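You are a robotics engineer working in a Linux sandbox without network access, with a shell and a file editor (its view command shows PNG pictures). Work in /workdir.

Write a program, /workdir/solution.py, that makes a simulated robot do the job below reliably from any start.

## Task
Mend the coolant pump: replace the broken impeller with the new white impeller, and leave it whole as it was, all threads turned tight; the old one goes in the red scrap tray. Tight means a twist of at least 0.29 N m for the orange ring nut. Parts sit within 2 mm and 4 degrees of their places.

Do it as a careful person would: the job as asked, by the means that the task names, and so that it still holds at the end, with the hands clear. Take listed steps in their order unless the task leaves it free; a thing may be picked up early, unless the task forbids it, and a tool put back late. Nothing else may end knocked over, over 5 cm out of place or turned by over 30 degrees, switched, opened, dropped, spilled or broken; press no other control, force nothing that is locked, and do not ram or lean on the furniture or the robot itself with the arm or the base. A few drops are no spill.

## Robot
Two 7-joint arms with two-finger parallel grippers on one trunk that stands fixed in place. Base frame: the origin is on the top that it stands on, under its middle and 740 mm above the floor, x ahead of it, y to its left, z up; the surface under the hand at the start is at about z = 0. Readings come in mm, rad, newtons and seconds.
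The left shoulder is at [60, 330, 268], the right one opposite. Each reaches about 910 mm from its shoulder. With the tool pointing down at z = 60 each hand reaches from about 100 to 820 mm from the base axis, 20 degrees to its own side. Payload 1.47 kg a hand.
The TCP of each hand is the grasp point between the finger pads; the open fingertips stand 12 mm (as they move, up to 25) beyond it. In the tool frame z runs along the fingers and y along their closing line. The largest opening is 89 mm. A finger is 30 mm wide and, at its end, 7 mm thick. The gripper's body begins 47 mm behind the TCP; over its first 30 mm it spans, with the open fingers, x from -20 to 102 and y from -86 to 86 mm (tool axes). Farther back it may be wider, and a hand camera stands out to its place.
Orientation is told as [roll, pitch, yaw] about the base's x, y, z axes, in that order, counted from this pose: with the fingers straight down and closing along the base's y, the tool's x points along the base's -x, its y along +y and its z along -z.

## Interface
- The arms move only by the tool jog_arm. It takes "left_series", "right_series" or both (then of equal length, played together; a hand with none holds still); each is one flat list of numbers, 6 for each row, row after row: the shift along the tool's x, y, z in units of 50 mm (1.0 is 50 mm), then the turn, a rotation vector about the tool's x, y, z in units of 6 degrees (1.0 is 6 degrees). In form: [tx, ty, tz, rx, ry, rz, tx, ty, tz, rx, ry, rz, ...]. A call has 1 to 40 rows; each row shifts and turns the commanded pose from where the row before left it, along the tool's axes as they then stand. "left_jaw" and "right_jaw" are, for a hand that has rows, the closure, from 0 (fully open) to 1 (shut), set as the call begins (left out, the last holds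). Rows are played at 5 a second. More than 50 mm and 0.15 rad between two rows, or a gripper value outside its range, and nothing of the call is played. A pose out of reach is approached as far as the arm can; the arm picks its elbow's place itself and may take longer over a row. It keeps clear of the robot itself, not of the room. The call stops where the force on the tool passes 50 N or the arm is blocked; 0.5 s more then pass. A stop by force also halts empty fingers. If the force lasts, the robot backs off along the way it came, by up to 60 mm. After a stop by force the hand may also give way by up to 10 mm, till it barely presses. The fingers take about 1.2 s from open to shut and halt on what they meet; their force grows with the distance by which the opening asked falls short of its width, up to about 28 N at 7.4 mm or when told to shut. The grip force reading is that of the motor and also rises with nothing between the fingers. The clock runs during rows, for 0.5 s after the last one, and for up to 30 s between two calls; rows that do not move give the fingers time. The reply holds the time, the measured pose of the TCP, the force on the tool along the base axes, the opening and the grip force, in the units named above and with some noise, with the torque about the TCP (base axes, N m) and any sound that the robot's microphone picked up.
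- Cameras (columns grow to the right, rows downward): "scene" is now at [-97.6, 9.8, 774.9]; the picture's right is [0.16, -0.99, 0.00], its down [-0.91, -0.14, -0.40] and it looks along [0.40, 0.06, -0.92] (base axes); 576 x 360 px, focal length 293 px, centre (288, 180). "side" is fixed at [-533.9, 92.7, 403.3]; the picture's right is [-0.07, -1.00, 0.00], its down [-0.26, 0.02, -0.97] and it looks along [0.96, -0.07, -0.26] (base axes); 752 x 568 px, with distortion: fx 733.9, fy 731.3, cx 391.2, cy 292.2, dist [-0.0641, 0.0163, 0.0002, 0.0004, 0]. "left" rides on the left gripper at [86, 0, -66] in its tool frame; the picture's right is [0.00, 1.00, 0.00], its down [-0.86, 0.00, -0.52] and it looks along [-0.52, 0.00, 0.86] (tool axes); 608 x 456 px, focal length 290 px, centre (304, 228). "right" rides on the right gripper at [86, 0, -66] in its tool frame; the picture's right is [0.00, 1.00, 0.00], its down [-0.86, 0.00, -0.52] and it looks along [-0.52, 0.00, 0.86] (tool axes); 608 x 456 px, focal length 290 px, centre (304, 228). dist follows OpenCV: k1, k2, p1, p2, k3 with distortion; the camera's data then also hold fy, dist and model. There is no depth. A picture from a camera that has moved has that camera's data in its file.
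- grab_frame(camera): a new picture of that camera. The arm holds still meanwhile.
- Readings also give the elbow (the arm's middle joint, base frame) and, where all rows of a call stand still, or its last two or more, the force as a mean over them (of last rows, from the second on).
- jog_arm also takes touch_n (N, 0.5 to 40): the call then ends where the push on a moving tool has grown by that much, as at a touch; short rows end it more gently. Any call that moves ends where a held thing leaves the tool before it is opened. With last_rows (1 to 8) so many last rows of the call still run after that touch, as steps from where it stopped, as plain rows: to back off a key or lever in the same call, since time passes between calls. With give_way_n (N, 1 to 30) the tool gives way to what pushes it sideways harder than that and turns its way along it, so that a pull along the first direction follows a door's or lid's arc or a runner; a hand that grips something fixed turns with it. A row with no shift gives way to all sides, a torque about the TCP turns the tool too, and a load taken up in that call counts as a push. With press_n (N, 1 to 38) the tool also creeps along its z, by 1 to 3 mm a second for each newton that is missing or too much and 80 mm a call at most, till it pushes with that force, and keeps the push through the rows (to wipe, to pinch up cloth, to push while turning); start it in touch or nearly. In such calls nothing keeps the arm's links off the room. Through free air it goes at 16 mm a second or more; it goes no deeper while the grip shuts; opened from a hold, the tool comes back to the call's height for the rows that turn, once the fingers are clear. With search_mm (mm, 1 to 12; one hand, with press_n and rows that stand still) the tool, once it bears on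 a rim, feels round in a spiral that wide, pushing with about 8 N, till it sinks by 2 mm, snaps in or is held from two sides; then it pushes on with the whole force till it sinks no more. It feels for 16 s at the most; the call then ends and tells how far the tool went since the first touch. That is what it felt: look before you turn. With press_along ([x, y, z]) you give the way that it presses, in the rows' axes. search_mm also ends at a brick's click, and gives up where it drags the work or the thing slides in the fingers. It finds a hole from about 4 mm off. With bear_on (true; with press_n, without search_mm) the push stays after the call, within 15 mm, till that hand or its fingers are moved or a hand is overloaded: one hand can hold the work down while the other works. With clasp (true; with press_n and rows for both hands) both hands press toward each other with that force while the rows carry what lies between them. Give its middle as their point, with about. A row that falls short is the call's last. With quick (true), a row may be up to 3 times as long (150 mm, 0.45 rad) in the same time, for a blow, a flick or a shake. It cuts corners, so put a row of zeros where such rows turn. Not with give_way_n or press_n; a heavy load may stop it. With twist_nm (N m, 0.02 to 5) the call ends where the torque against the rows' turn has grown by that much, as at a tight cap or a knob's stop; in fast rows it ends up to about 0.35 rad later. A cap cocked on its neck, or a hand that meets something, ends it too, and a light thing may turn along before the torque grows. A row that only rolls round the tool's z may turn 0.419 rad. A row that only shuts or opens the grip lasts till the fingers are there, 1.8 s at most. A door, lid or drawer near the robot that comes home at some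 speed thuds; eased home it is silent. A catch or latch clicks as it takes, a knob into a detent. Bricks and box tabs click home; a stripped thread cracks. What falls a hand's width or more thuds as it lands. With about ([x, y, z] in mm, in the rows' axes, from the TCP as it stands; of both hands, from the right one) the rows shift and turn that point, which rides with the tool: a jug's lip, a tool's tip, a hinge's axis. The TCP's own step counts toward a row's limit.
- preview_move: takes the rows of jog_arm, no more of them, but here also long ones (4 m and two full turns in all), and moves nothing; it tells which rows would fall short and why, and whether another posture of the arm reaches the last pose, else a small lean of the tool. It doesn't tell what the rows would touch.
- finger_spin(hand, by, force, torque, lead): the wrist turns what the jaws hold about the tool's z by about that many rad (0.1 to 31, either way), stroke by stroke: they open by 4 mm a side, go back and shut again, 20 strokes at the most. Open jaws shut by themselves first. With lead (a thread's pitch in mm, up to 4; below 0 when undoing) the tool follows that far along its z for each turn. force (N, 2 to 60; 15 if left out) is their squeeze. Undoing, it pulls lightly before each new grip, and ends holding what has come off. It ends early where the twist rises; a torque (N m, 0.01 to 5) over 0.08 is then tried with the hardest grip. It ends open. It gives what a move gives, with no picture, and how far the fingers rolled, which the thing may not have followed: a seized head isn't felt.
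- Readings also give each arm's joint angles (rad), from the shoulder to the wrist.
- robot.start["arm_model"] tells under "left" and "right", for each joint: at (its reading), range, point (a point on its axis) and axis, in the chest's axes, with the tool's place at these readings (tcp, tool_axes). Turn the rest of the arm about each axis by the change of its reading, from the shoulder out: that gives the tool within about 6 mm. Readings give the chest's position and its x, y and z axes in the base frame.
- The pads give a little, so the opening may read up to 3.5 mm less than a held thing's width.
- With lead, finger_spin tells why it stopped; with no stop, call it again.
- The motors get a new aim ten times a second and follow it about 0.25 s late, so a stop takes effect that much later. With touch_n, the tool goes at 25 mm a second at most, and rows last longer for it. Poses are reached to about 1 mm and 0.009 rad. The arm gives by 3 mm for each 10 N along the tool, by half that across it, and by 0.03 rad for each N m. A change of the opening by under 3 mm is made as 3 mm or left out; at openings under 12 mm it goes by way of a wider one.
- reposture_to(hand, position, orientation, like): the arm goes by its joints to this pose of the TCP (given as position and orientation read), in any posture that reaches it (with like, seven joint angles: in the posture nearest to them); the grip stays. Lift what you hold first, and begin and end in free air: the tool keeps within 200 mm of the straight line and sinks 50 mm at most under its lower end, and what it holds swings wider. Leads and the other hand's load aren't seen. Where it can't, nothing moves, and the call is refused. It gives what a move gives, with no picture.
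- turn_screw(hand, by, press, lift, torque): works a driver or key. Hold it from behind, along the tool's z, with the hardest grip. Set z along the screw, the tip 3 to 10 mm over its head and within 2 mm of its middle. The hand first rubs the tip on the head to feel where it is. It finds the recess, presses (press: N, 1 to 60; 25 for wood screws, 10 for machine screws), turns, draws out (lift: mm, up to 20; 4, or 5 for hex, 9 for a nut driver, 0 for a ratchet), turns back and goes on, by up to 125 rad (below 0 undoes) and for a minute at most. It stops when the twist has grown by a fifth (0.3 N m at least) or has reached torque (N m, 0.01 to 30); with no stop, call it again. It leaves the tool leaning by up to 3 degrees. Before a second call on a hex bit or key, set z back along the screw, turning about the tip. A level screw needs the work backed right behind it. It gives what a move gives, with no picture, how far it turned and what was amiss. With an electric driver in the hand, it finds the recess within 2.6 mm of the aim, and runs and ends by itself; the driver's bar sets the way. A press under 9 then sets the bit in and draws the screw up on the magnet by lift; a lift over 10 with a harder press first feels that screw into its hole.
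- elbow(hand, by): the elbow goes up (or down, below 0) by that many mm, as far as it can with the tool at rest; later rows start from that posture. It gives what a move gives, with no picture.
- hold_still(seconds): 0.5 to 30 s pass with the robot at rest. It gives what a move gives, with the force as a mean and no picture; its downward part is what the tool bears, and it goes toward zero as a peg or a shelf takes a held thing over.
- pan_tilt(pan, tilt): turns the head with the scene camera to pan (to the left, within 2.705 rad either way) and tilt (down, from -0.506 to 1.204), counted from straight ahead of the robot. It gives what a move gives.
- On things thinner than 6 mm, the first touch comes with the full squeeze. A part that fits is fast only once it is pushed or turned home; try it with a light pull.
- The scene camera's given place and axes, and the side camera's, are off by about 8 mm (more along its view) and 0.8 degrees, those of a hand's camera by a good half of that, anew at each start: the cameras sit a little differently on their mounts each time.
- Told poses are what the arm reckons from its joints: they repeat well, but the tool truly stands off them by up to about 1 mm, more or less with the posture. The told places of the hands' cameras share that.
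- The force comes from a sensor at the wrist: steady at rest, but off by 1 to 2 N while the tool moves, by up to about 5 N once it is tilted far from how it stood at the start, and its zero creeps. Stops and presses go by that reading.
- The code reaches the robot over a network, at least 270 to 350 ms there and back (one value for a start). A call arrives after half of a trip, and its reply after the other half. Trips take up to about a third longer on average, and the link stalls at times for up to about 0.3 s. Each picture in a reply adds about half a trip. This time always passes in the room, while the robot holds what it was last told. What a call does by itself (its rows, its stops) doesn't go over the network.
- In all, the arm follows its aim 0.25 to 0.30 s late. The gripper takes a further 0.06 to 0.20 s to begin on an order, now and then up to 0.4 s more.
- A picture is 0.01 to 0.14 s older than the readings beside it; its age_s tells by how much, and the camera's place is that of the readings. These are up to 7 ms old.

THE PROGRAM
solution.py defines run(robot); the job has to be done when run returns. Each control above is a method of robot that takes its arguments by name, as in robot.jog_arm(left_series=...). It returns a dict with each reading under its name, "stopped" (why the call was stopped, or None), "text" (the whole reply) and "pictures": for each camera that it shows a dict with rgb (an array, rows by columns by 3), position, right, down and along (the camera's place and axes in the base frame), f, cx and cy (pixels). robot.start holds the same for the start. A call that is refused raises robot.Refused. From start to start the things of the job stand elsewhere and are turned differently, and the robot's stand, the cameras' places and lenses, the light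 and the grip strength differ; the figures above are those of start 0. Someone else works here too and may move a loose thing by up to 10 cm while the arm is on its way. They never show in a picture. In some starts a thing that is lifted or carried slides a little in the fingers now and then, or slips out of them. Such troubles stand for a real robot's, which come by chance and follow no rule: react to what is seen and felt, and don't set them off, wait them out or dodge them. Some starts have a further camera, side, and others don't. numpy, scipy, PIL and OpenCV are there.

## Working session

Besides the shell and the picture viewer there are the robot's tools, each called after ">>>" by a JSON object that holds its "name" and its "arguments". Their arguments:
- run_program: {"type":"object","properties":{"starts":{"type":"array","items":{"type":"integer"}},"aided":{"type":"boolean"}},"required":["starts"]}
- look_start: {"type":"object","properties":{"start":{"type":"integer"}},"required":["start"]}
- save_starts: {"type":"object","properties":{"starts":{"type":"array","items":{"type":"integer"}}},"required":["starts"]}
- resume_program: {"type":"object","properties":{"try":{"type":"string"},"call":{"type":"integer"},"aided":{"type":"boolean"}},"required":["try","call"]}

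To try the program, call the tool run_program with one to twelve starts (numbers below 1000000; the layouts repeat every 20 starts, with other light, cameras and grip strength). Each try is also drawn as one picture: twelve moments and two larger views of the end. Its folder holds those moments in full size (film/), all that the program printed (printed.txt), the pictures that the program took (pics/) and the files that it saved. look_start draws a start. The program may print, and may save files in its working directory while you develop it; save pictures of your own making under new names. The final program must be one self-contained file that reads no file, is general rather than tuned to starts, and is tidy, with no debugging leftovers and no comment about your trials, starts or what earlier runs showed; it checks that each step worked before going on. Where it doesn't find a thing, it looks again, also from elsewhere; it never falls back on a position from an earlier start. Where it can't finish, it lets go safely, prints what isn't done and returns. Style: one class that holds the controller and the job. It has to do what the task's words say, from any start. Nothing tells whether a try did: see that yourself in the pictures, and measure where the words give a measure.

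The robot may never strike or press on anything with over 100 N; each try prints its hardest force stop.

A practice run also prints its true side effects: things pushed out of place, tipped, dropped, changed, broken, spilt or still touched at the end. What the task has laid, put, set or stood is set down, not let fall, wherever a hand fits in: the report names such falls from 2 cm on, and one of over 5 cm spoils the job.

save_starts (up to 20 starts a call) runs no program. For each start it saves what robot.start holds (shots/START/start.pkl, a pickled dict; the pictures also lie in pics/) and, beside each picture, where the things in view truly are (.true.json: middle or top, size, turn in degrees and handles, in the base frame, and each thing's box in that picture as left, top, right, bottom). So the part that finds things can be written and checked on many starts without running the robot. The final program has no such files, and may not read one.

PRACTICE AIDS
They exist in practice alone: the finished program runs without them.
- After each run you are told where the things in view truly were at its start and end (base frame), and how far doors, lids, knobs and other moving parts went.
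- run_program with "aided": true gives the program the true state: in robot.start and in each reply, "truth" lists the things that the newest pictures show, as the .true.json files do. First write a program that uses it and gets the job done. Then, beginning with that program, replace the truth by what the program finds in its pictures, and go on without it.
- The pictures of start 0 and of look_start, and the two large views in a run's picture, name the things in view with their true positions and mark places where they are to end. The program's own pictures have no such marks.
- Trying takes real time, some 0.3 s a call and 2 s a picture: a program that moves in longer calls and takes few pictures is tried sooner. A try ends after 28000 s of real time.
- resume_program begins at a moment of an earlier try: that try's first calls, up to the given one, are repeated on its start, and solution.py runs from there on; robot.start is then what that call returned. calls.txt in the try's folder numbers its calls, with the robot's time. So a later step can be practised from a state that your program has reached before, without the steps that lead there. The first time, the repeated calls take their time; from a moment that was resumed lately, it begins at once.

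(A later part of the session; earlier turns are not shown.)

```bash
cd /workdir; sed -n 1,420p dev/main.py
```

```text
"""Mend the coolant pump: open it, swap the broken impeller for the new one, close it tight.

Lengths are in mm and angles in rad. A tool pose is (x, y, z, yaw, lean): the fingers point
down, leaning about their closing line. All parts are round, so a part's pose is the middle
of its foot and its axis.
"""
import itertools
from types import SimpleNamespace

import cv2
import numpy as np
from scipy.spatial.transform import Rotation, Slerp

UP = np.array([0.0, 0.0, 1.0])
HANDS = ("left", "right")
FULL_OPENING = 89.0
CAMERA_PLACE = np.array([86.35, 0.0, -66.25])
CAMERA_AXES = np.array([[0.0, -0.856, -0.517], [1.0, 0.0, 0.0], [0.0, -0.517, 0.856]])
UPRIGHT = np.array([1.3, -0.3, -0.75, 0.95, 0.0, 1.1, 0.0])
CRUISE = 205.0
LEANS = (0.0, -0.27, 0.27, -0.5, 0.5)
PITCH = 2.0
LOOSE = 6.0
TIGHT = 0.55

# Round shapes. body: sections in (radius, height); rims: circles that show as edges;
# sides: cylinders (radius, from, to) whose flanks show as edges. For a part, seat is the height
# of its foot in the pump, pinch where the pads take it, and tips how low the fingers may go.
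NUT = dict(
    body=[[(26, 0), (28.8, 0), (28.8, 18), (16.6, 18), (16.6, 13), (26, 13)]],
    rims=[(28.9, 0.7), (28.5, 17.8), (16.6, 18)], sides=[(28.9, 2, 16)],
    radius=29, height=18, width=57.5, opening=78, seat=111, pinch=12, tips=4)
COVER = dict(
    body=[[(0, 0), (19.5, 0), (19.5, 4), (24.5, 4), (24.5, 7), (10.7, 7), (10.7, 28), (11.5, 32),
           (10, 41), (0, 41)]],
    rims=[(24.5, 4), (24.5, 7), (8, 41), (10, 41)], sides=[(10.7, 9, 27)],
    radius=24.5, height=41, width=22.8, opening=56, seat=114, pinch=33, tips=12)
IMPELLER = dict(
    body=[[(0, 0), (14.5, 0), (14.5, 21), (19, 21), (19, 23), (6.5, 23), (6.5, 51), (4.5, 53),
           (0, 53)]],
    rims=[(14.5, 0), (19, 21), (19, 23), (4.5, 53)], sides=[(14.5, 1, 20), (6.5, 31, 51)],
    radius=19, height=53, width=12.9, opening=46, seat=84, pinch=47, tips=37)
HOUSING = dict(
    body=[[(0, 0), (33, 0), (33, 72), (29, 72), (29, 105), (25, 105), (25, 118), (20.5, 118),
           (20.5, 102), (15.5, 102), (15.5, 84), (0, 84)]],
    rims=[(20.7, 118), (22.3, 118.2), (23.7, 118.2)], sides=[])


class PumpRepair:
    def __init__(self, robot):
        self.robot = robot
        self.state = robot.start
        self.model = robot.start["arm_model"]
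        self.chest = np.array(robot.start["chest position"])
        self.hand = None
        self.held = None
        self.mount = {}
        self.parked = {}
        self.fixtures = {}
        self.pump = self.tray = self.mat = None
        self.nut = SimpleNamespace(name="ring nut", **NUT)
        self.cover = SimpleNamespace(name="inlet cover", **COVER)
        self.old = SimpleNamespace(name="broken impeller", **IMPELLER)
        self.new = SimpleNamespace(name="new impeller", **IMPELLER)
        self.parts = (self.nut, self.cover, self.old, self.new)
        self.housing = SimpleNamespace(name="housing", **HOUSING)
        for shape in (*self.parts, self.housing):
            shape.foot, shape.axis, shape.place = None, UP, "pump"
            shape.section = np.zeros((600, 200), np.uint8)
            for polygon in shape.body:
                cv2.fillPoly(shape.section, [np.int32(np.array(polygon) * 4 + (0, 40))], 1)
            shape.section = cv2.erode(shape.section, np.ones((3, 3), np.uint8))
        self.new.place = "bench"

    # ------------------------------------------------------------------ readings and geometry

    def read(self, name, hand=None):
        return np.array(self.state[f"{hand or self.hand}_{name}"], float)

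    def tool(self, hand=None):
        """Measured position and axes of a tool."""
        turn = Rotation.from_euler("xyz", self.read("orientation", hand)).as_matrix()
        return self.read("position", hand), turn * (-1, 1, -1)

    def pose(self):
        position, axes = self.tool()
        return np.r_[position, np.arctan2(-axes[0, 1], axes[1, 1]), np.arctan2(axes[2, 0], -axes[2, 2])]

    @staticmethod
    def axes_of(poses):
        yaw, lean = poses[..., 3], poses[..., 4]
        cy, sy, c, s = np.cos(yaw), np.sin(yaw), np.cos(lean), np.sin(lean)
        rows = [[-c * cy, -sy, -s * cy], [-c * sy, cy, -s * sy], [s, 0 * s, -c]]
        return np.moveaxis(np.array(rows), (0, 1), (-2, -1))

    @staticmethod
    def unit(vectors):
        return vectors / np.maximum(np.linalg.norm(vectors, axis=-1, keepdims=True), 1e-9)

    @staticmethod
    def finger_length(opening):
        """How far the fingertips stand beyond the TCP."""
        return np.interp(opening, [0, 30, 58, 75, 89], [25, 24.5, 21, 17.5, 12.5])

    # ------------------------------------------------------------------ arm model and clearance

    def chain(self, hand, joints):
        """Tool positions, tool axes, joint points and joint axes for many postures at once."""
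        model = self.model[hand]
        turn, shift = np.tile(np.eye(3), (len(joints), 1, 1)), np.tile(self.chest, (len(joints), 1))
        points, axes = [], []
        for point, axis, angle in zip(np.array(model["point"]), self.unit(np.array(model["axis"])),
                                      (joints - model["at"]).T):
            points.append(turn @ point + shift)
            axes.append(turn @ axis)
            turn = turn @ Rotation.from_rotvec(np.outer(angle, axis)).as_matrix()
            shift = points[-1] - turn @ point
        return (turn @ np.array(model["tcp"]) + shift, turn @ np.array(model["tool_axes"]).T,
                np.stack(points, 1), np.stack(axes, 1))

    def follow(self, hand, joints, positions, axes):
        """Postures along many tool paths, moving the joints as little as possible like the arm does."""
        joints = np.tile(joints, (len(positions), 1))
        postures = []
        for goal, goal_axes in zip(positions.swapaxes(0, 1), axes.swapaxes(0, 1)):
            for _ in range(2):
                tcp, turn, points, hinges = self.chain(hand, joints)
                jacobian = np.concatenate([np.cross(hinges, tcp[:, None] - points) / 1000, hinges], 2)
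                twist = 0.5 * np.cross(turn, goal_axes, axis=1).sum(2)
                miss = np.concatenate([(goal - tcp) / 1000, twist], 1)[..., None]
                normal = jacobian.swapaxes(1, 2) @ jacobian + 1e-5 * np.eye(6)
                joints = joints + np.clip(jacobian @ np.linalg.solve(normal, miss), -0.6, 0.6)[..., 0]
            postures.append(joints)
        return np.stack(postures, 1)

    def hand_balls(self, opening, load):
        """Balls (x, y, z, radius) in the tool frame: those of the fingers and load, and the rest."""
        tip, half = self.finger_length(opening), opening / 2
        front = [(x, side * (half + 4), tip - 7, 8) for x in (-8, 8) for side in (-1, 1)]
        if load:
            foot, axis = load.in_hand
            across = np.cross(axis, (0, 1, 0))
            for ahead, aside in ((1, 0), (-1, 0), (0, 1), (0, -1)):
                spoke = ahead * across + (0, aside, 0)
                front.append((*(foot + 10 * axis + (load.radius - 8) * spoke), 10))
        front += [(0, side * (half + 12), tip - 38, 17) for side in (-1, 1)]
        rest = [(0, side * (half / 2 + 42), -62, 22) for side in (-1, 1)]
        rest += [(86, 0, -66, 22), (58, 0, -98, 15), (-42, 0, -100, 22), (0, 0, -95, 48),
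                 (0, 0, -145, 46), (0, 0, -195, 50), (0, 0, -245, 56)]
        return np.array(front), np.array(rest)

    def link_balls(self, hand, points, hinges):
        """Balls round an arm's links, from the shoulder to the wrist."""
        inward = -1 if hand == "left" else 1
        shoulder, upper, elbow, wrist = (points[:, i] for i in (1, 2, 3, 4))
        forearm = self.unit(hinges[:, 4] * np.sum(hinges[:, 4] * (elbow - wrist), 1, keepdims=True))
        balls = [(shoulder + inward * 65 * hinges[:, 1], 62), (0.4 * upper + 0.6 * shoulder, 68),
                 (0.8 * upper + 0.2 * shoulder, 60), (elbow, 65), (elbow - inward * 55 * hinges[:, 3], 62),
                 (wrist + 240 * forearm, 55), (wrist + 160 * forearm, 52), (wrist + 80 * forearm, 55),
                 (wrist, 72)]
        return np.stack([np.c_[centre, np.full(len(centre), radius)] for centre, radius in balls], 1)

    @staticmethod
    def carry_balls(balls, positions, axes):
        centres = positions[:, None] + balls[:, :3] @ axes.swapaxes(1, 2)
        return np.concatenate([centres, np.broadcast_to(balls[:, 3:], (*centres.shape[:2], 1))], 2)

    @staticmethod
    def block(centre, top, radius=0.0, half=(0.0, 0.0), angle=0.0):
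        """An upright block with rounded corners that stands on the bench."""
        return np.array([centre[0], centre[1], angle, half[0], half[1], radius, top])

    @staticmethod
    def gap_to_blocks(balls, blocks):
        gap = np.full(balls.shape[:-1], np.inf)
        for x, y, angle, length, depth, radius, top in blocks:
            dx, dy, c, s = balls[..., 0] - x, balls[..., 1] - y, np.cos(angle), np.sin(angle)
            aside = np.hypot(np.maximum(np.abs(c * dx + s * dy) - length, 0),
                             np.maximum(np.abs(c * dy - s * dx) - depth, 0)) - radius
            above = balls[..., 2] - top
            outside = np.hypot(np.maximum(aside, 0), np.maximum(above, 0))
            gap = np.minimum(gap, outside + np.minimum(np.maximum(aside, above), 0))
        return (gap - balls[..., 3]).min(-1)

    @staticmethod
    def gap_between(balls, others):
        gap = np.full(len(balls), np.inf)
        for other in np.moveaxis(others, -2, 0):
            apart = balls[..., :3] - other[..., None, :3]
            distance = np.sqrt(np.einsum("...i,...i", apart, apart))
            gap = np.minimum(gap, (distance - balls[..., 3] - other[..., None, 3]).min(-1))
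        return gap

    def room_blocks(self):
        blocks = [block for group in self.fixtures.values() for block in group]
        for part in self.parts:
            if part.foot is not None and part is not self.held:
                middle = part.foot + part.axis * part.height / 2
                slant = np.hypot(*part.axis[:2])
                top = middle[2] + part.height / 2 * abs(part.axis[2]) + part.radius * slant
                blocks.append(self.block(middle, top, part.radius + 12 * slant))
        return blocks

    def robot_blocks(self):
        """The foot of the head's mast and the two columns that carry the arms."""
        blocks = [self.block((0, 0), 85, 50), self.block((-8, 0), 112, 28, (55, 0))]
        for hand in HANDS:
            base = self.model[hand]["point"][0]
            blocks += [self.block(base, 12, 66), self.block(base, 320, 50)]
        return blocks

    def clearance(self, hand, postures, opening, target=None):
        """Least gaps to the room and to the robot itself for each posture.

        Where target is given, the fingers and their load may come near what stands at that spot.
        """
        tcp, axes, points, hinges = self.chain(hand, postures)
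        front, rest = (self.carry_balls(b, tcp, axes) for b in self.hand_balls(opening, self.held))
        links = self.link_balls(hand, points, hinges)
        blocks = self.room_blocks() + [self.block((0, 0), 0, 5000)]
        room = self.gap_to_blocks(np.concatenate([rest, links], 1), blocks)
        if target is not None:
            spot = np.array([[target[0], target[1], -1, 0]])
            blocks = [block for block in blocks if self.gap_to_blocks(spot, [block]) > 0]
        room = np.minimum(room, self.gap_to_blocks(front, blocks))

        other = HANDS[hand == "left"]
        far = self.link_balls(other, *self.chain(other, self.parked[other][None])[2:])[0]
        mast = [(-0.17 * (z - 110), 0, z, 28) for z in range(130, 760, 55)]
        moving = np.concatenate([front, rest, links[:, 3:]], 1)
        own = np.minimum(self.gap_to_blocks(moving, self.robot_blocks()),
                         self.gap_between(moving, np.vstack([far, mast])))
        near_body = np.concatenate([rest, links[:, -1:]], 1)
        return room, np.minimum(own, self.gap_between(near_body, links[:, :3]))

    def strain(self, hand, joints, paths, opening, target=None, free=0):
        """Cost of each step of many paths; infinite where the arm cannot or must not go.

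        The first `free` steps travel through open air, the rest close in on the target.
        """
        postures = self.follow(hand, joints, paths[..., :3], self.axes_of(paths))
        low, high = np.array(self.model[hand]["range"]).T
        slack = np.minimum(postures - low, high - postures).min(2)
        tcp = self.chain(hand, postures.reshape(-1, 7))[0].reshape(*paths.shape[:2], 3)
        least = min(0.15, np.minimum(joints - low, high - joints).min() - 0.04)
        reached = (slack > least) & (np.linalg.norm(tcp - paths[..., :3], axis=2) < 4) & (postures[..., 3] > 0.6)
        reached = np.logical_and.accumulate(reached, 1)
        cost = np.full(reached.shape, np.inf)
        travelling = np.arange(paths.shape[1]) < free
        room_now, own_now = self.clearance(hand, joints[None], opening, None if free else target)
        for steps, spot in ((reached & travelling, None), (reached & ~travelling, target)):
            if steps.any():
                room, own = self.clearance(hand, postures[steps], opening, spot)
                tight = np.maximum(1 - room / 40, 0) ** 2 * 6 + np.maximum(1 - own / 60, 0) ** 2 * 6
                cost[steps] = np.where((room > min(4, room_now[0] - 1)) & (own > min(8, own_now[0] - 1)), tight, np.inf)
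        return cost + np.maximum(1 - slack / 0.45, 0) * 2

    def routes(self, hand, joints, start, goals, rise, opening, extra=None):
        """Ways from start over to each goal and down onto it, cheapest first, as (cost, path)."""
        share = np.linspace(0, 1, 13)[1:, None]
        paths, effort = [], []
        for goal, bow, lift in itertools.product(goals, (0, -90, 90), (0, 70)):
            away = goal[:2] - start[:2]
            if (bow or lift) and np.linalg.norm(away) < 50:
                continue
            over = goal + (0, 0, rise, 0, 0)
            first, last = start.copy(), goal.copy()
            first[2] = last[2] = max(start[2], over[2]) + lift
            level = first + share * (last - first)
            level[:, :2] += bow * np.sin(np.pi * share) * self.unit(away[::-1] * (1, -1))
            paths.append(np.vstack([first, level, np.linspace(last, over, 4)[1:], (over + goal) / 2, goal]))
            effort.append(abs(bow) / 150 + lift / 150 + 0.12 * abs(goal[3] - start[3]) + 3 * abs(goal[4])
                          + (extra(goal) if extra else 0))
        paths = np.array(paths)
        cost = self.strain(hand, joints, paths, opening, goals[0], free=13)
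        cost = cost.max(1) + cost[:, -1] + effort
        return [(cost[i], paths[i]) for i in np.argsort(cost) if np.isfinite(cost[i])]

    # ------------------------------------------------------------------ moving

    def rows_through(self, hand, positions, axes):
        here, here_axes = self.tool(hand)
        positions, axes = np.vstack([here, positions]), np.concatenate([[here_axes], axes])
        shifts = np.einsum("nij,ni->nj", axes[:-1], np.diff(positions, axis=0))
        turns = Rotation.from_matrix(axes[:-1].swapaxes(1, 2) @ axes[1:]).as_rotvec()
        return np.c_[shifts / 50, np.degrees(turns) / 6]

    @staticmethod
    def paced(positions, axes, step):
        """Poses at row spacing along a path, easing in and out."""
        turns = Rotation.from_matrix(axes)
        lengths = np.maximum(np.linalg.norm(np.diff(positions, axis=0), axis=1) / step,
                             (turns[:-1].inv() * turns[1:]).magnitude() / 0.14)
        marks = np.r_[0, np.cumsum(lengths + 1e-6)]
        count = int(np.ceil(marks[-1])) + 2 if marks[-1] > 0.3 else 1
        speed = np.minimum(np.minimum(np.arange(count), np.arange(count)[::-1]) + 1, 3)
        at = np.minimum(np.cumsum(speed) / speed.sum() * marks[-1], marks[-1])
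        return np.transpose([np.interp(at, marks, p) for p in positions.T]), Slerp(marks, turns)(at).as_matrix()

    def play(self, rows, opening=None, guard=None):
        """Play rows on the working hand. True if the guard, a touch or a twist, ended them."""
        for first in range(0, len(rows), 40):
            order = {f"{self.hand}_series": np.ravel(rows[first:first + 40]).tolist(), **(guard or {})}
            if opening is not None:
                order[f"{self.hand}_jaw"] = float(1 - opening / FULL_OPENING)
            self.state = self.robot.jog_arm(**order)
            stopped = self.state["stopped"]
            if self.held and abs(self.read("grip_width") - self.held.width) > 5:
                part, self.held = self.held, None
                part.place, part.foot = "lost", None
                raise RuntimeError(f"the {part.name} slipped out of the fingers")
            if stopped and guard and "asked" in stopped:
                return True
            if stopped or "out of reach" in self.state["text"]:
                raise RuntimeError(f"the arm was held up: {stopped or 'out of reach'}")
        return False

    def move(self, *legs, step=40, opening=None, touch=None):
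        """Go through legs, each a pose or a path, slowing down between them."""
        here, positions, axes = self.pose(), [], []
        for leg in legs:
            path = np.vstack([here, leg])
            if np.abs(np.diff(path, axis=0)).sum() > 1e-3:
                points, turns = self.paced(path[:, :3], self.axes_of(path), step)
                positions.extend(points)
                axes.extend(turns)
            here = path[-1]
        if not positions:
            return False
        rows = self.rows_through(self.hand, positions, axes)
        return self.play(rows, opening, {"touch_n": touch} if touch else None)

    def lifted(self, height):
        return self.pose() + (0, 0, height, 0, 0)

    def grip(self, opening):
        self.play(np.zeros((1, 6)), opening)

    def allowed(self, path):
        """Whether the robot itself finds a path within reach and clear of its own body."""
        rows = self.rows_through(self.hand, path[:, :3], self.axes_of(path))
        reply = self.robot.preview_move(**{f"{self.hand}_series": rows.ravel().tolist()})
        return "fall short" not in reply["text"]

    def raise_elbow(self):
        """Bring the elbow back up when it has drifted far to one side."""
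        _, _, points, _ = self.chain(self.hand, self.read("joint angles")[None])
        shoulder, elbow, wrist = points[0, [1, 3, 4]]
        line = self.unit(wrist - shoulder)
        spoke = elbow - shoulder - line * (line @ (elbow - shoulder))
        gain = np.linalg.norm(spoke) * np.hypot(*line[:2]) - spoke[2]
        if gain > 45 and abs(self.read("joint angles")[6]) < 2.1:
            self.state = self.robot.elbow(hand=self.hand, by=float(gain - 5))

    def around(self, yaw):
        return yaw + np.radians(np.arange(-300, 301, 30))

    def travel(self, goals, rise, opening=None, extra=None):
        """Go to `rise` above the best of the goal poses and return that pose."""
        width = float(self.read("grip_width")) if opening is None else opening
        routes = self.routes(self.hand, self.read("joint angles"), self.pose(), goals, rise, width, extra)
        refused = []
        for _, path in routes:
            if len(refused) >= 16:
                break
            if sum(np.abs(path[-1, 3:] - end).sum() < 0.1 for end in refused) >= 2:
                continue
            if self.allowed(path):
                self.move(path[0], path[1:13], path[15], opening=opening)
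                return path[-1]
            refused.append(path[-1, 3:])
        raise RuntimeError("no clear way for this hand")

    def swing(self, hand, posture):
        """Take an arm to a posture by its joints, high above the bench."""
        tcp, axes, _, _ = self.chain(hand, posture[None])
        orientation = Rotation.from_matrix(axes[0] * (-1, 1, -1)).as_euler("xyz")
        self.state = self.robot.reposture_to(hand=hand, position=tcp[0].tolist(),
                                             orientation=orientation.tolist(), like=posture.tolist())
        if self.state["stopped"]:
            raise RuntimeError(f"the arm was held up: {self.state['stopped']}")

    def park(self, hand):
        self.swing(hand, UPRIGHT)
        self.parked[hand] = self.read("joint angles", hand)

    def ready(self, hand):
        """A posture with the fingers pointing down well above the bench, towards the pump."""
        away = self.pump[:2] - self.model[hand]["point"][0][:2]
        heading = np.arctan2(away[1], away[0])
        joints = np.array([heading * self.model[hand]["axis"][0][2], -0.45, 0, 2.15, 0, np.pi - 1.7, 0])
        return joints, np.r_[self.chain(hand, joints[None])[0][0], heading + np.pi, 0]

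    def stow(self):
        if self.hand:
            self.move(self.lifted(max(340 - self.pose()[2], 0)))
            self.park(self.hand)
            self.hand = None

    def use(self, hand):
        if hand != self.hand:
            self.stow()
            self.swing(hand, self.ready(hand)[0])
            self.hand = hand
        if hand not in self.mount:
            self.calibrate()

    def ease(self, hand, part, foot):
        """What it costs a hand to grip a part standing at foot, for each lean of the fingers."""
        joints, start = self.ready(hand)
        costs = dict.fromkeys(LEANS, 50.0)
        for cost, path in self.routes(hand, joints, start, self.grips(part, foot, start[3]), 40, part.opening):
            costs[path[-1, 4]] = min(costs[path[-1, 4]], cost)
        elbow_room = np.array([[*self.model[hand]["point"][0][:2], 450, 430]])
        cramped = self.gap_to_blocks(elbow_room, self.fixtures.get("panel", [])) < 0
        return np.array(list(costs.values())) + 2 * cramped

    def effort(self, hand, part, place):
        """What it costs a hand to take a part from where it is to a place."""
        return min(self.ease(hand, part, part.foot) + self.ease(hand, part, self.destination(part, place)))
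```

```bash
cd /workdir; sed -n 420,760p dev/main.py
```

```text
        return min(self.ease(hand, part, part.foot) + self.ease(hand, part, self.destination(part, place)))

    def destination(self, part, place):
        if place == "tray":
            return self.tray + 4 * UP
        return self.pump + (part.seat + (LOOSE if part is self.nut else 0)) * UP

    # ------------------------------------------------------------------ pictures

    def photo(self, camera=None):
        camera = camera or self.hand
        return self.develop(self.robot.grab_frame(camera=camera)["pictures"][camera], camera)

    def develop(self, picture, camera):
        """A picture with its camera, its edge directions and what the fingers hide."""
        view = SimpleNamespace(
            rgb=picture["rgb"], f=picture["f"], centre=np.array([picture["cx"], picture["cy"]]) - 0.5,
            told=(np.array(picture["position"]), np.c_[picture["right"], picture["down"], picture["along"]]))
        view.eye, view.axes = self.mounted(view, self.mount.get(camera, np.zeros(6)))
        soft = cv2.GaussianBlur(np.sqrt(view.rgb.astype(np.float32) / 255), (0, 0), 0.9)
        view.gx, view.gy = cv2.Sobel(soft, -1, 1, 0) / 8, cv2.Sobel(soft, -1, 0, 1) / 8
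        xx, yy, xy = (cv2.GaussianBlur((a * b).sum(2), (0, 0), 0.8)
                      for a, b in ((view.gx, view.gx), (view.gy, view.gy), (view.gx, view.gy)))
        view.noise = max(float(np.sqrt(np.median(xx + yy))), 0.001)
        view.grain = np.dstack([xx - yy, 2 * xy]) / (xx + yy + (2.5 * view.noise) ** 2)[..., None]
        view.hidden = np.ones(view.rgb.shape[:2], np.uint8)
        view.hidden[3:-3, 3:-3] = 0
        if camera in HANDS:
            view.tool_axes = view.told[1] @ CAMERA_AXES.T
            view.tcp = view.told[0] - view.tool_axes @ CAMERA_PLACE
            self.hide_fingers(view, float(self.read("grip_width", camera)), 3 if camera in self.mount else 31)
        view.grain[view.hidden > 0] = 0
        return view

    def hide_fingers(self, view, opening, margin):
        half, tip = opening / 2, self.finger_length(opening)
        pad = [(15.5, half, half + 8, tip, tip - 20), (15.5, half, half + 13, tip - 20, tip - 45)]
        link = [(18, half + 3, half + 26, tip - 38, tip - 55), (20, half + 6, half + 45, tip - 70, tip - 80)]
        mask = np.zeros_like(view.hidden)
        for side, boxes in itertools.product((-1, 1), (pad, link)):
            corners = np.array([(x, side * y, z) for wide, *span in boxes
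                                for x in (-wide, wide) for y in span[:2] for z in span[2:]])
            pixels = self.project(view, view.tcp + corners @ view.tool_axes.T)
            cv2.fillConvexPoly(mask, cv2.convexHull(np.int32(pixels)), 1)
        view.hidden |= cv2.dilate(mask, np.ones((margin, margin), np.uint8))

    @staticmethod
    def mounted(view, offset):
        """Place and axes of a camera that sits off its told ones by a shift and a turn."""
        eye, axes = view.told
        return eye + axes @ offset[:3], axes @ Rotation.from_rotvec(offset[3:]).as_matrix()

    @staticmethod
    def project(view, points):
        local = (points - view.eye) @ view.axes
        return view.centre + view.f * local[..., :2] / np.maximum(local[..., 2:], 1)

    @staticmethod
    def cast(view, pixels, height):
        """Where the rays through pixels meet a level plane."""
        rays = np.c_[(np.atleast_2d(pixels) - view.centre) / view.f, np.ones(len(np.atleast_2d(pixels)))] @ view.axes.T
        return view.eye + rays * (height - view.eye[2]) / np.minimum(rays[:, 2:], -1e-3)

    @staticmethod
    def sample(image, pixels):
        pixels = pixels.astype(np.float32)
        return cv2.remap(image, pixels[..., 0], pixels[..., 1], cv2.INTER_LINEAR)

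    @staticmethod
    def colours(view):
        """Masks of the plain colours of the bench, judged against the white of the table."""
        rgb = cv2.GaussianBlur(view.rgb.astype(np.float32), (0, 0), 0.7) + 1
        pale = (rgb.min(2) > 0.86 * rgb.max(2)) & (rgb.min(2) > 70)
        white = np.median(rgb[pale], 0) if pale.mean() > 0.03 else np.ones(3)
        hue, colour, _ = cv2.split(cv2.cvtColor(np.float32(rgb / white), cv2.COLOR_RGB2HSV))
        lit = rgb.max(2) > 40
        return SimpleNamespace(
            mat=lit & (hue > 195) & (hue < 222) & (colour > 0.13) & (colour < 0.36),
            blue=lit & (hue > 210) & (hue < 235) & (colour > 0.55),
            red=lit & ((hue < 14) | (hue > 350)) & (colour > 0.4),
            orange=lit & (hue >= 15) & (hue < 38) & (colour > 0.36))

    @staticmethod
    def blobs(mask, least):
        """Connected patches as arrays of pixels, the largest first."""
        _, labels, stats, _ = cv2.connectedComponentsWithStats(mask.astype(np.uint8))
        sizes = stats[1:, cv2.CC_STAT_AREA]
        return [np.argwhere(labels == i + 1)[:, ::-1] for i in np.argsort(-sizes) if sizes[i] >= least]

    # ------------------------------------------------------------------ fitting round shapes

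    def outline(self, shape, foot, axis, eye):
        """Points and tangents of a shape's rims and flanks as seen from eye."""
        towards = eye - foot - axis * (axis @ (eye - foot))
        reach = max(np.linalg.norm(towards), 1e-6)
        frame = np.array([towards / reach, np.cross(axis, towards / reach), axis])
        points, tangents = [], []
        for radius, height in shape.rims:
            angle = np.linspace(0, 2 * np.pi, int(14 + 1.5 * radius), endpoint=False)
            points.append(np.c_[radius * np.cos(angle), radius * np.sin(angle), 0 * angle + height])
            tangents.append(np.c_[-np.sin(angle), np.cos(angle), 0 * angle])
        for (radius, low, high), side in itertools.product(shape.sides, (-1, 1)):
            angle, heights = side * np.arccos(min(radius / reach, 1)), np.arange(low, high + 1, 2.5)
            points.append([(radius * np.cos(angle), radius * np.sin(angle), z) for z in heights])
            tangents.append([UP] * len(heights))
        return foot + np.vstack(points) @ frame, np.vstack(tangents) @ frame

    def in_sight(self, points, eye, solids):
        """Which points no solid, given as (shape, foot, axis), hides from eye."""
        rays = points[:, None] + self.unit(eye - points)[:, None] * np.arange(1, 75, 1.5)[:, None]
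        clear = np.ones(len(points), bool)
        for shape, foot, axis in solids:
            height = (rays - foot) @ axis
            radius = np.sqrt(np.maximum(np.sum((rays - foot) ** 2, 2) - height ** 2, 0))
            rows, columns = np.clip(height * 4 + 40.5, 0, 599), np.clip(radius * 4 + 0.5, 0, 199)
            clear &= ~shape.section[rows.astype(int), columns.astype(int)].any(1)
        return clear

    def solids(self, but):
        """What stands about and may hide the edges of a shape."""
        return [(s, s.foot, s.axis) for s in (*self.parts, self.housing)
                if s is not but and s is not self.held and s.foot is not None]

    def normals(self, view, points, tangents):
        pixels = self.project(view, points)
        return pixels, self.unit(self.project(view, points + 0.2 * tangents) - pixels)[..., ::-1] * (1, -1)

    def agreement(self, view, shape, foot, axis, shifts):
        """How well the picture's edges run along a shape's outline, up to 1, for many shifts of it."""
        points, tangents = self.outline(shape, foot, axis, view.eye)
        shown = self.in_sight(points, view.eye, [(shape, foot, axis)])
        whole = shown.sum()
        shown &= self.in_sight(points, view.eye, self.solids(shape) if len(shifts) else [])
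        if not shown.any():
            return np.zeros(len(shifts))
        x, y = self.normals(view, points[shown], tangents[shown])[1].T
        pixels = self.project(view, points[shown] + shifts[:, None])
        total = np.einsum("npk,pk->n", self.sample(view.grain, pixels), np.c_[x * x - y * y, 2 * x * y])
        return total / np.maximum(self.sample(1 - view.hidden, pixels).sum(1), 0.5 * whole)

    def search(self, view, shape, foot, axes, spans, frame=np.eye(3)):
        """The best (agreement, foot, axis) within spans along the frame's axes round foot."""
        step = 1.6 * np.linalg.norm(foot - view.eye) / view.f
        grid = np.meshgrid(*[np.arange(-int(span / step), int(span / step) + 1) * step for span in spans])
        shifts = np.reshape(grid, (3, -1)).T @ frame.T
        best = (-1, foot, axes[0])
        for axis in axes:
            scores = np.concatenate([self.agreement(view, shape, foot, axis, shifts[i:i + 20000])
                                     for i in range(0, len(shifts), 20000)])
            if scores.max() > best[0]:
                best = (scores.max(), foot + shifts[scores.argmax()], axis)
        return best

    def nearest_edges(self, view, pixels, normals, reach):
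        """Offsets along the normals to the most telling edge near each pixel, and their weights."""
        steps = np.arange(-reach, reach + 0.1, 0.5)
        line = pixels[:, None] + normals[:, None] * steps[:, None]
        gx, gy = self.sample(view.gx, line), self.sample(view.gy, line)
        across = np.linalg.norm(gx * normals[:, None, :1] + gy * normals[:, None, 1:], axis=2)
        square = across ** 2 > 0.8 * (gx ** 2 + gy ** 2).sum(2)
        before, here, after = across[:, :-2], across[:, 1:-1], across[:, 2:]
        peaks = (here >= before) & (here > after) & square[:, 1:-1]
        merit = peaks * np.sqrt(here) * np.exp(-(steps[1:-1] / reach) ** 2)
        pick = np.arange(len(pixels)), merit.argmax(1)
        bend = np.minimum(before[pick] - 2 * here[pick] + after[pick], -1e-9)
        offsets = steps[1:-1][pick[1]] + peaks[pick] * 0.25 * (before[pick] - after[pick]) / bend
        weights = peaks[pick] * np.minimum(here[pick] / (6 * view.noise), 1)
        return offsets, weights * (self.sample(view.hidden, pixels[:, None])[:, 0] == 0)

    def refine(self, scene, values, spread, start=None, reaches=(4, 3, 2.5, 2, 2)):
        """Fit numbers, known to within spread, so that outlines lie on edges.

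        scene(values) lists the sightings as (view, shape, foot, axis).
        """
        prior, values = values, values if start is None else start
        for reach in reaches:
            edges, weights = [], []
            for view, shape, foot, axis in scene(values):
                points, tangents = self.outline(shape, foot, axis, view.eye)
                pixels, normals = self.normals(view, points, tangents)
                offsets, weight = self.nearest_edges(view, pixels, normals, reach)
                edges.append((pixels + normals * offsets[:, None], normals))
                weights.append(weight * self.in_sight(points, view.eye, [(shape, foot, axis), *self.solids(shape)]))

            def misses(trial):
                return np.concatenate([
                    np.sum((self.project(view, self.outline(*rest, view.eye)[0]) - pixels) * normals, 1)
                    for (view, *rest), (pixels, normals) in zip(scene(trial), edges)])

            miss, change = misses(values), np.zeros(len(values))
            slopes = np.transpose([(misses(values + 1e-3 * nudge) - miss) * 1e3 for nudge in np.diag(spread)])
            for _ in range(6):
                trust = np.concatenate(weights) / (1 + ((miss + slopes @ change) / (reach / 4)) ** 2)
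                change = -np.linalg.solve(slopes.T @ (slopes * trust[:, None]) + np.eye(len(values)),
                                          slopes.T @ (trust * miss) + (values - prior) / spread)
            values = values + change * spread
        return values

    def settle(self, view, shape, foot, axis, spread, frame=np.eye(3), start=None):
        """Fine fit of one shape; spread is for its shift along and its turn about the frame's axes."""
        def placed(values):
            turn = Rotation.from_rotvec(frame @ values[3:]).as_matrix()
            return foot + frame @ values[:3], turn @ axis

        if start is not None:
            start = np.r_[frame.T @ (start[0] - foot), frame.T @ np.cross(axis, start[1])]
        values = self.refine(lambda v: [(view, shape, *placed(v))], np.zeros(6), np.array(spread), start)
        found = placed(values)
        return (self.agreement(view, shape, *found, np.zeros((1, 3)))[0], *found)

    def calibrate(self):
        """Look at the pump from several sides to learn its axis and how the hand camera is mounted."""
        shapes = [part for part in (self.nut, self.cover) if part.place == "pump"] or [self.housing]
        goals = np.array([(*self.pump[:2], 190, yaw, 0) for yaw in self.around(self.pose()[3])])
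        self.travel(goals, 25, FULL_OPENING)
        views = [self.photo()]
        first = not self.mount
        score, foot, _ = self.search(views[0], shapes[0], shapes[0].foot, [UP], (35, 35, 6))
        if score < 0.3:
            raise RuntimeError("the pump is not where it seemed to be")
        if first:
            self.shift_scene(foot - shapes[0].foot)
        low, high = self.free_turn(190)
        for yaw, height in ((max(low, high - 4.2), 178), (high, 178), ((low + high) / 2, 178)):
            self.move((*self.pump[:2], height, self.pose()[3], 0))
            self.roll(yaw - self.wrist)
            views.append(self.photo())
        shape = shapes[0]
        sightings = [self.search(view, shape, shape.foot, [UP], (16, 16, 7))[1] for view in views]
        lines = np.vstack([np.c_[-view.told[1], np.eye(3)[:, :2]] for view in views])
        wanted = np.concatenate([foot - (0, 0, shape.foot[2]) for foot in sightings])
        guess = np.linalg.lstsq(lines, wanted, rcond=None)[0]

        def scene(values):
            for view in views:
                view.eye, view.axes = self.mounted(view, values[:6])
            return [(view, s, np.r_[values[6 + 2 * i:8 + 2 * i], s.foot[2]], UP)
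                    for view in views for i, s in enumerate(shapes)]

        centres = np.tile(guess[3:], len(shapes))
        values = self.refine(scene, np.r_[np.zeros(6), centres], np.r_[[5] * 3, [0.008] * 3, [5] * len(centres)],
                             np.r_[guess[:3], 0, 0, 0, centres], (6, 4, 3, 2.5, 2, 2))
        if min(self.agreement(*sighting, np.zeros((1, 3)))[0] for sighting in scene(values)) < 0.3:
            raise RuntimeError("the hand camera could not be calibrated")
        self.mount[self.hand] = values[:6]
        if first:
            self.shift_scene(np.r_[values[6:8] - self.pump[:2], 0])

    def shift_scene(self, shift):
        """Move all that the scene camera found by its error at the pump."""
        shift = shift * (1, 1, 0)
        self.pump, self.tray, self.mat = self.pump + shift, self.tray + shift, np.float32(self.mat + shift[:2])
        for block in itertools.chain(*self.fixtures.values()):
            block[:2] += shift[:2]
        for shape in (*self.parts, self.housing):
            if shape.foot is not None:
                shape.foot = shape.foot + shift

    # ------------------------------------------------------------------ finding things

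    def survey(self):
        """With both arms out of the way, find the things on the bench from the head."""
        for hand in HANDS:
            self.park(hand)
        for pan in (0.1, 0.6, -0.4):
            self.state = self.robot.pan_tilt(pan=pan, tilt=1.15)
            if self.read_bench(self.photo("scene")):
                if pan != 0.1:
                    self.state = self.robot.pan_tilt(pan=0.1, tilt=1.15)
                return
        raise RuntimeError("the pump and the tray were not found")

    def read_bench(self, view):
        masks = self.colours(view)
        patches = self.blobs(cv2.morphologyEx(np.uint8(masks.mat), cv2.MORPH_OPEN, np.ones((5, 5))), 150)
        spots = [(blob.min(0) + blob.max(0)) / 2 for blob in self.blobs(masks.orange, 18)]
        if not patches or not spots or not self.find_tray(view):
            return False
        cloth = np.vstack([self.cast(view, patch, 0)[:, :2] for patch in patches if len(patch) > len(patches[0]) / 6])
        self.mat = cv2.convexHull(np.float32(cloth))[:, 0]
        surround = cv2.blur(np.float32(masks.mat), (61, 61))
        spots.sort(key=lambda spot: -surround[int(spot[1]), int(spot[0])])
        self.pump = self.cast(view, spots[0], NUT["seat"] + 6)[0] * (1, 1, 0)
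        if cv2.pointPolygonTest(self.mat, tuple(self.pump[:2]), True) < 30:
            return False
        self.housing.foot = self.pump
        for part in (self.nut, self.cover, self.old):
            part.foot = self.pump + part.seat * UP
        along = self.unit(self.tray - self.pump)
        angle = np.arctan2(along[1], along[0])
        self.fixtures["pump"] = [self.block(self.pump, 12, 4, (48, 38), angle), self.block(self.pump, 75, 37),
                                 self.block(self.pump, 118, 29),
                                 self.block(self.pump - 52 * along, 102, 9, (8, 0), angle)]
        self.find_leaflet(view, spots[1:])
        for patch in self.blobs(masks.blue, 2500)[:1]:
            back = np.cross(along, UP) * np.sign(np.cross(along, UP) @ self.pump)
            near = np.percentile(self.cast(view, patch, 0) @ back, 0.5) - 25
            self.fixtures["panel"] = [self.block(back * (near + 500), 2000, 0, (2000, 500), angle)]
        leads = self.leads(view)
        self.new.foot = leads[0] if leads else None
        return True

    def find_tray(self, view):
        """Match the tray's rectangle to the red in a picture."""
        ticks = np.arange(-800, 800, 4.0)
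        plane = np.dstack([*np.meshgrid(ticks + 300, ticks), np.full((len(ticks),) * 2, 18.0)])
        votes = np.where(self.colours(view).red, 1, -1) * (1 - view.hidden)
        votes = self.sample(np.float32(votes), self.project(view, plane))
        x, y = np.meshgrid(*[np.arange(-112, 113, 4.0)] * 2)
        best = (0, None, None)
        for angle in np.radians(np.arange(0, 180, 5)):
            out = np.maximum(np.abs(x * np.cos(angle) + y * np.sin(angle)) - 77,
                             np.abs(y * np.cos(angle) - x * np.sin(angle)) - 57)
            pattern = np.where(out < 0, 1, np.where(out < 16, -1, 0))
            scores = cv2.filter2D(votes, -1, np.float32(pattern / np.abs(pattern).sum()))
            if scores.max() > best[0]:
                best = (scores.max(), plane.reshape(-1, 3)[scores.argmax()] * (1, 1, 0), angle)
        if best[0] < 0.45:
            return False
        _, self.tray, self.tray_angle = best
        self.fixtures["tray"] = [self.block(self.tray, 30, 5, (72, 52), self.tray_angle)]
        return True

    def find_leaflet(self, view, spots):
        """Place the standing leaflet by the two large orange figures in its lower row."""
        figures = [self.cast(view, spot, 55)[0] * (1, 1, 0) for spot in spots]
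        pairs = [(abs(np.linalg.norm(a - b) - 270), a, b) for a, b in itertools.combinations(figures, 2)]
        pairs = [pair for pair in pairs if pair[0] < 25]
        if pairs:
            _, a, b = min(pairs, key=lambda pair: pair[0])
            back = self.unit(np.cross(a - b, UP))
            back *= np.sign(back @ (a - self.pump))
            self.fixtures["leaflet"] = [
                self.block((a + b) / 2 + back * (front + 165) / 2, top, 0, ((165 - front) / 2, 218),
                           np.arctan2(back[1], back[0]))
                for front, top in ((-46, 45), (-18, 90), (10, 135), (38, 180), (66, 225), (94, 270))]
        else:
            self.fixtures["leaflet"] = [self.block(figure, 270, 120) for figure in figures]

    def leads(self, view):
        """Spots on the free bench where something small stands out, the most striking first."""
```

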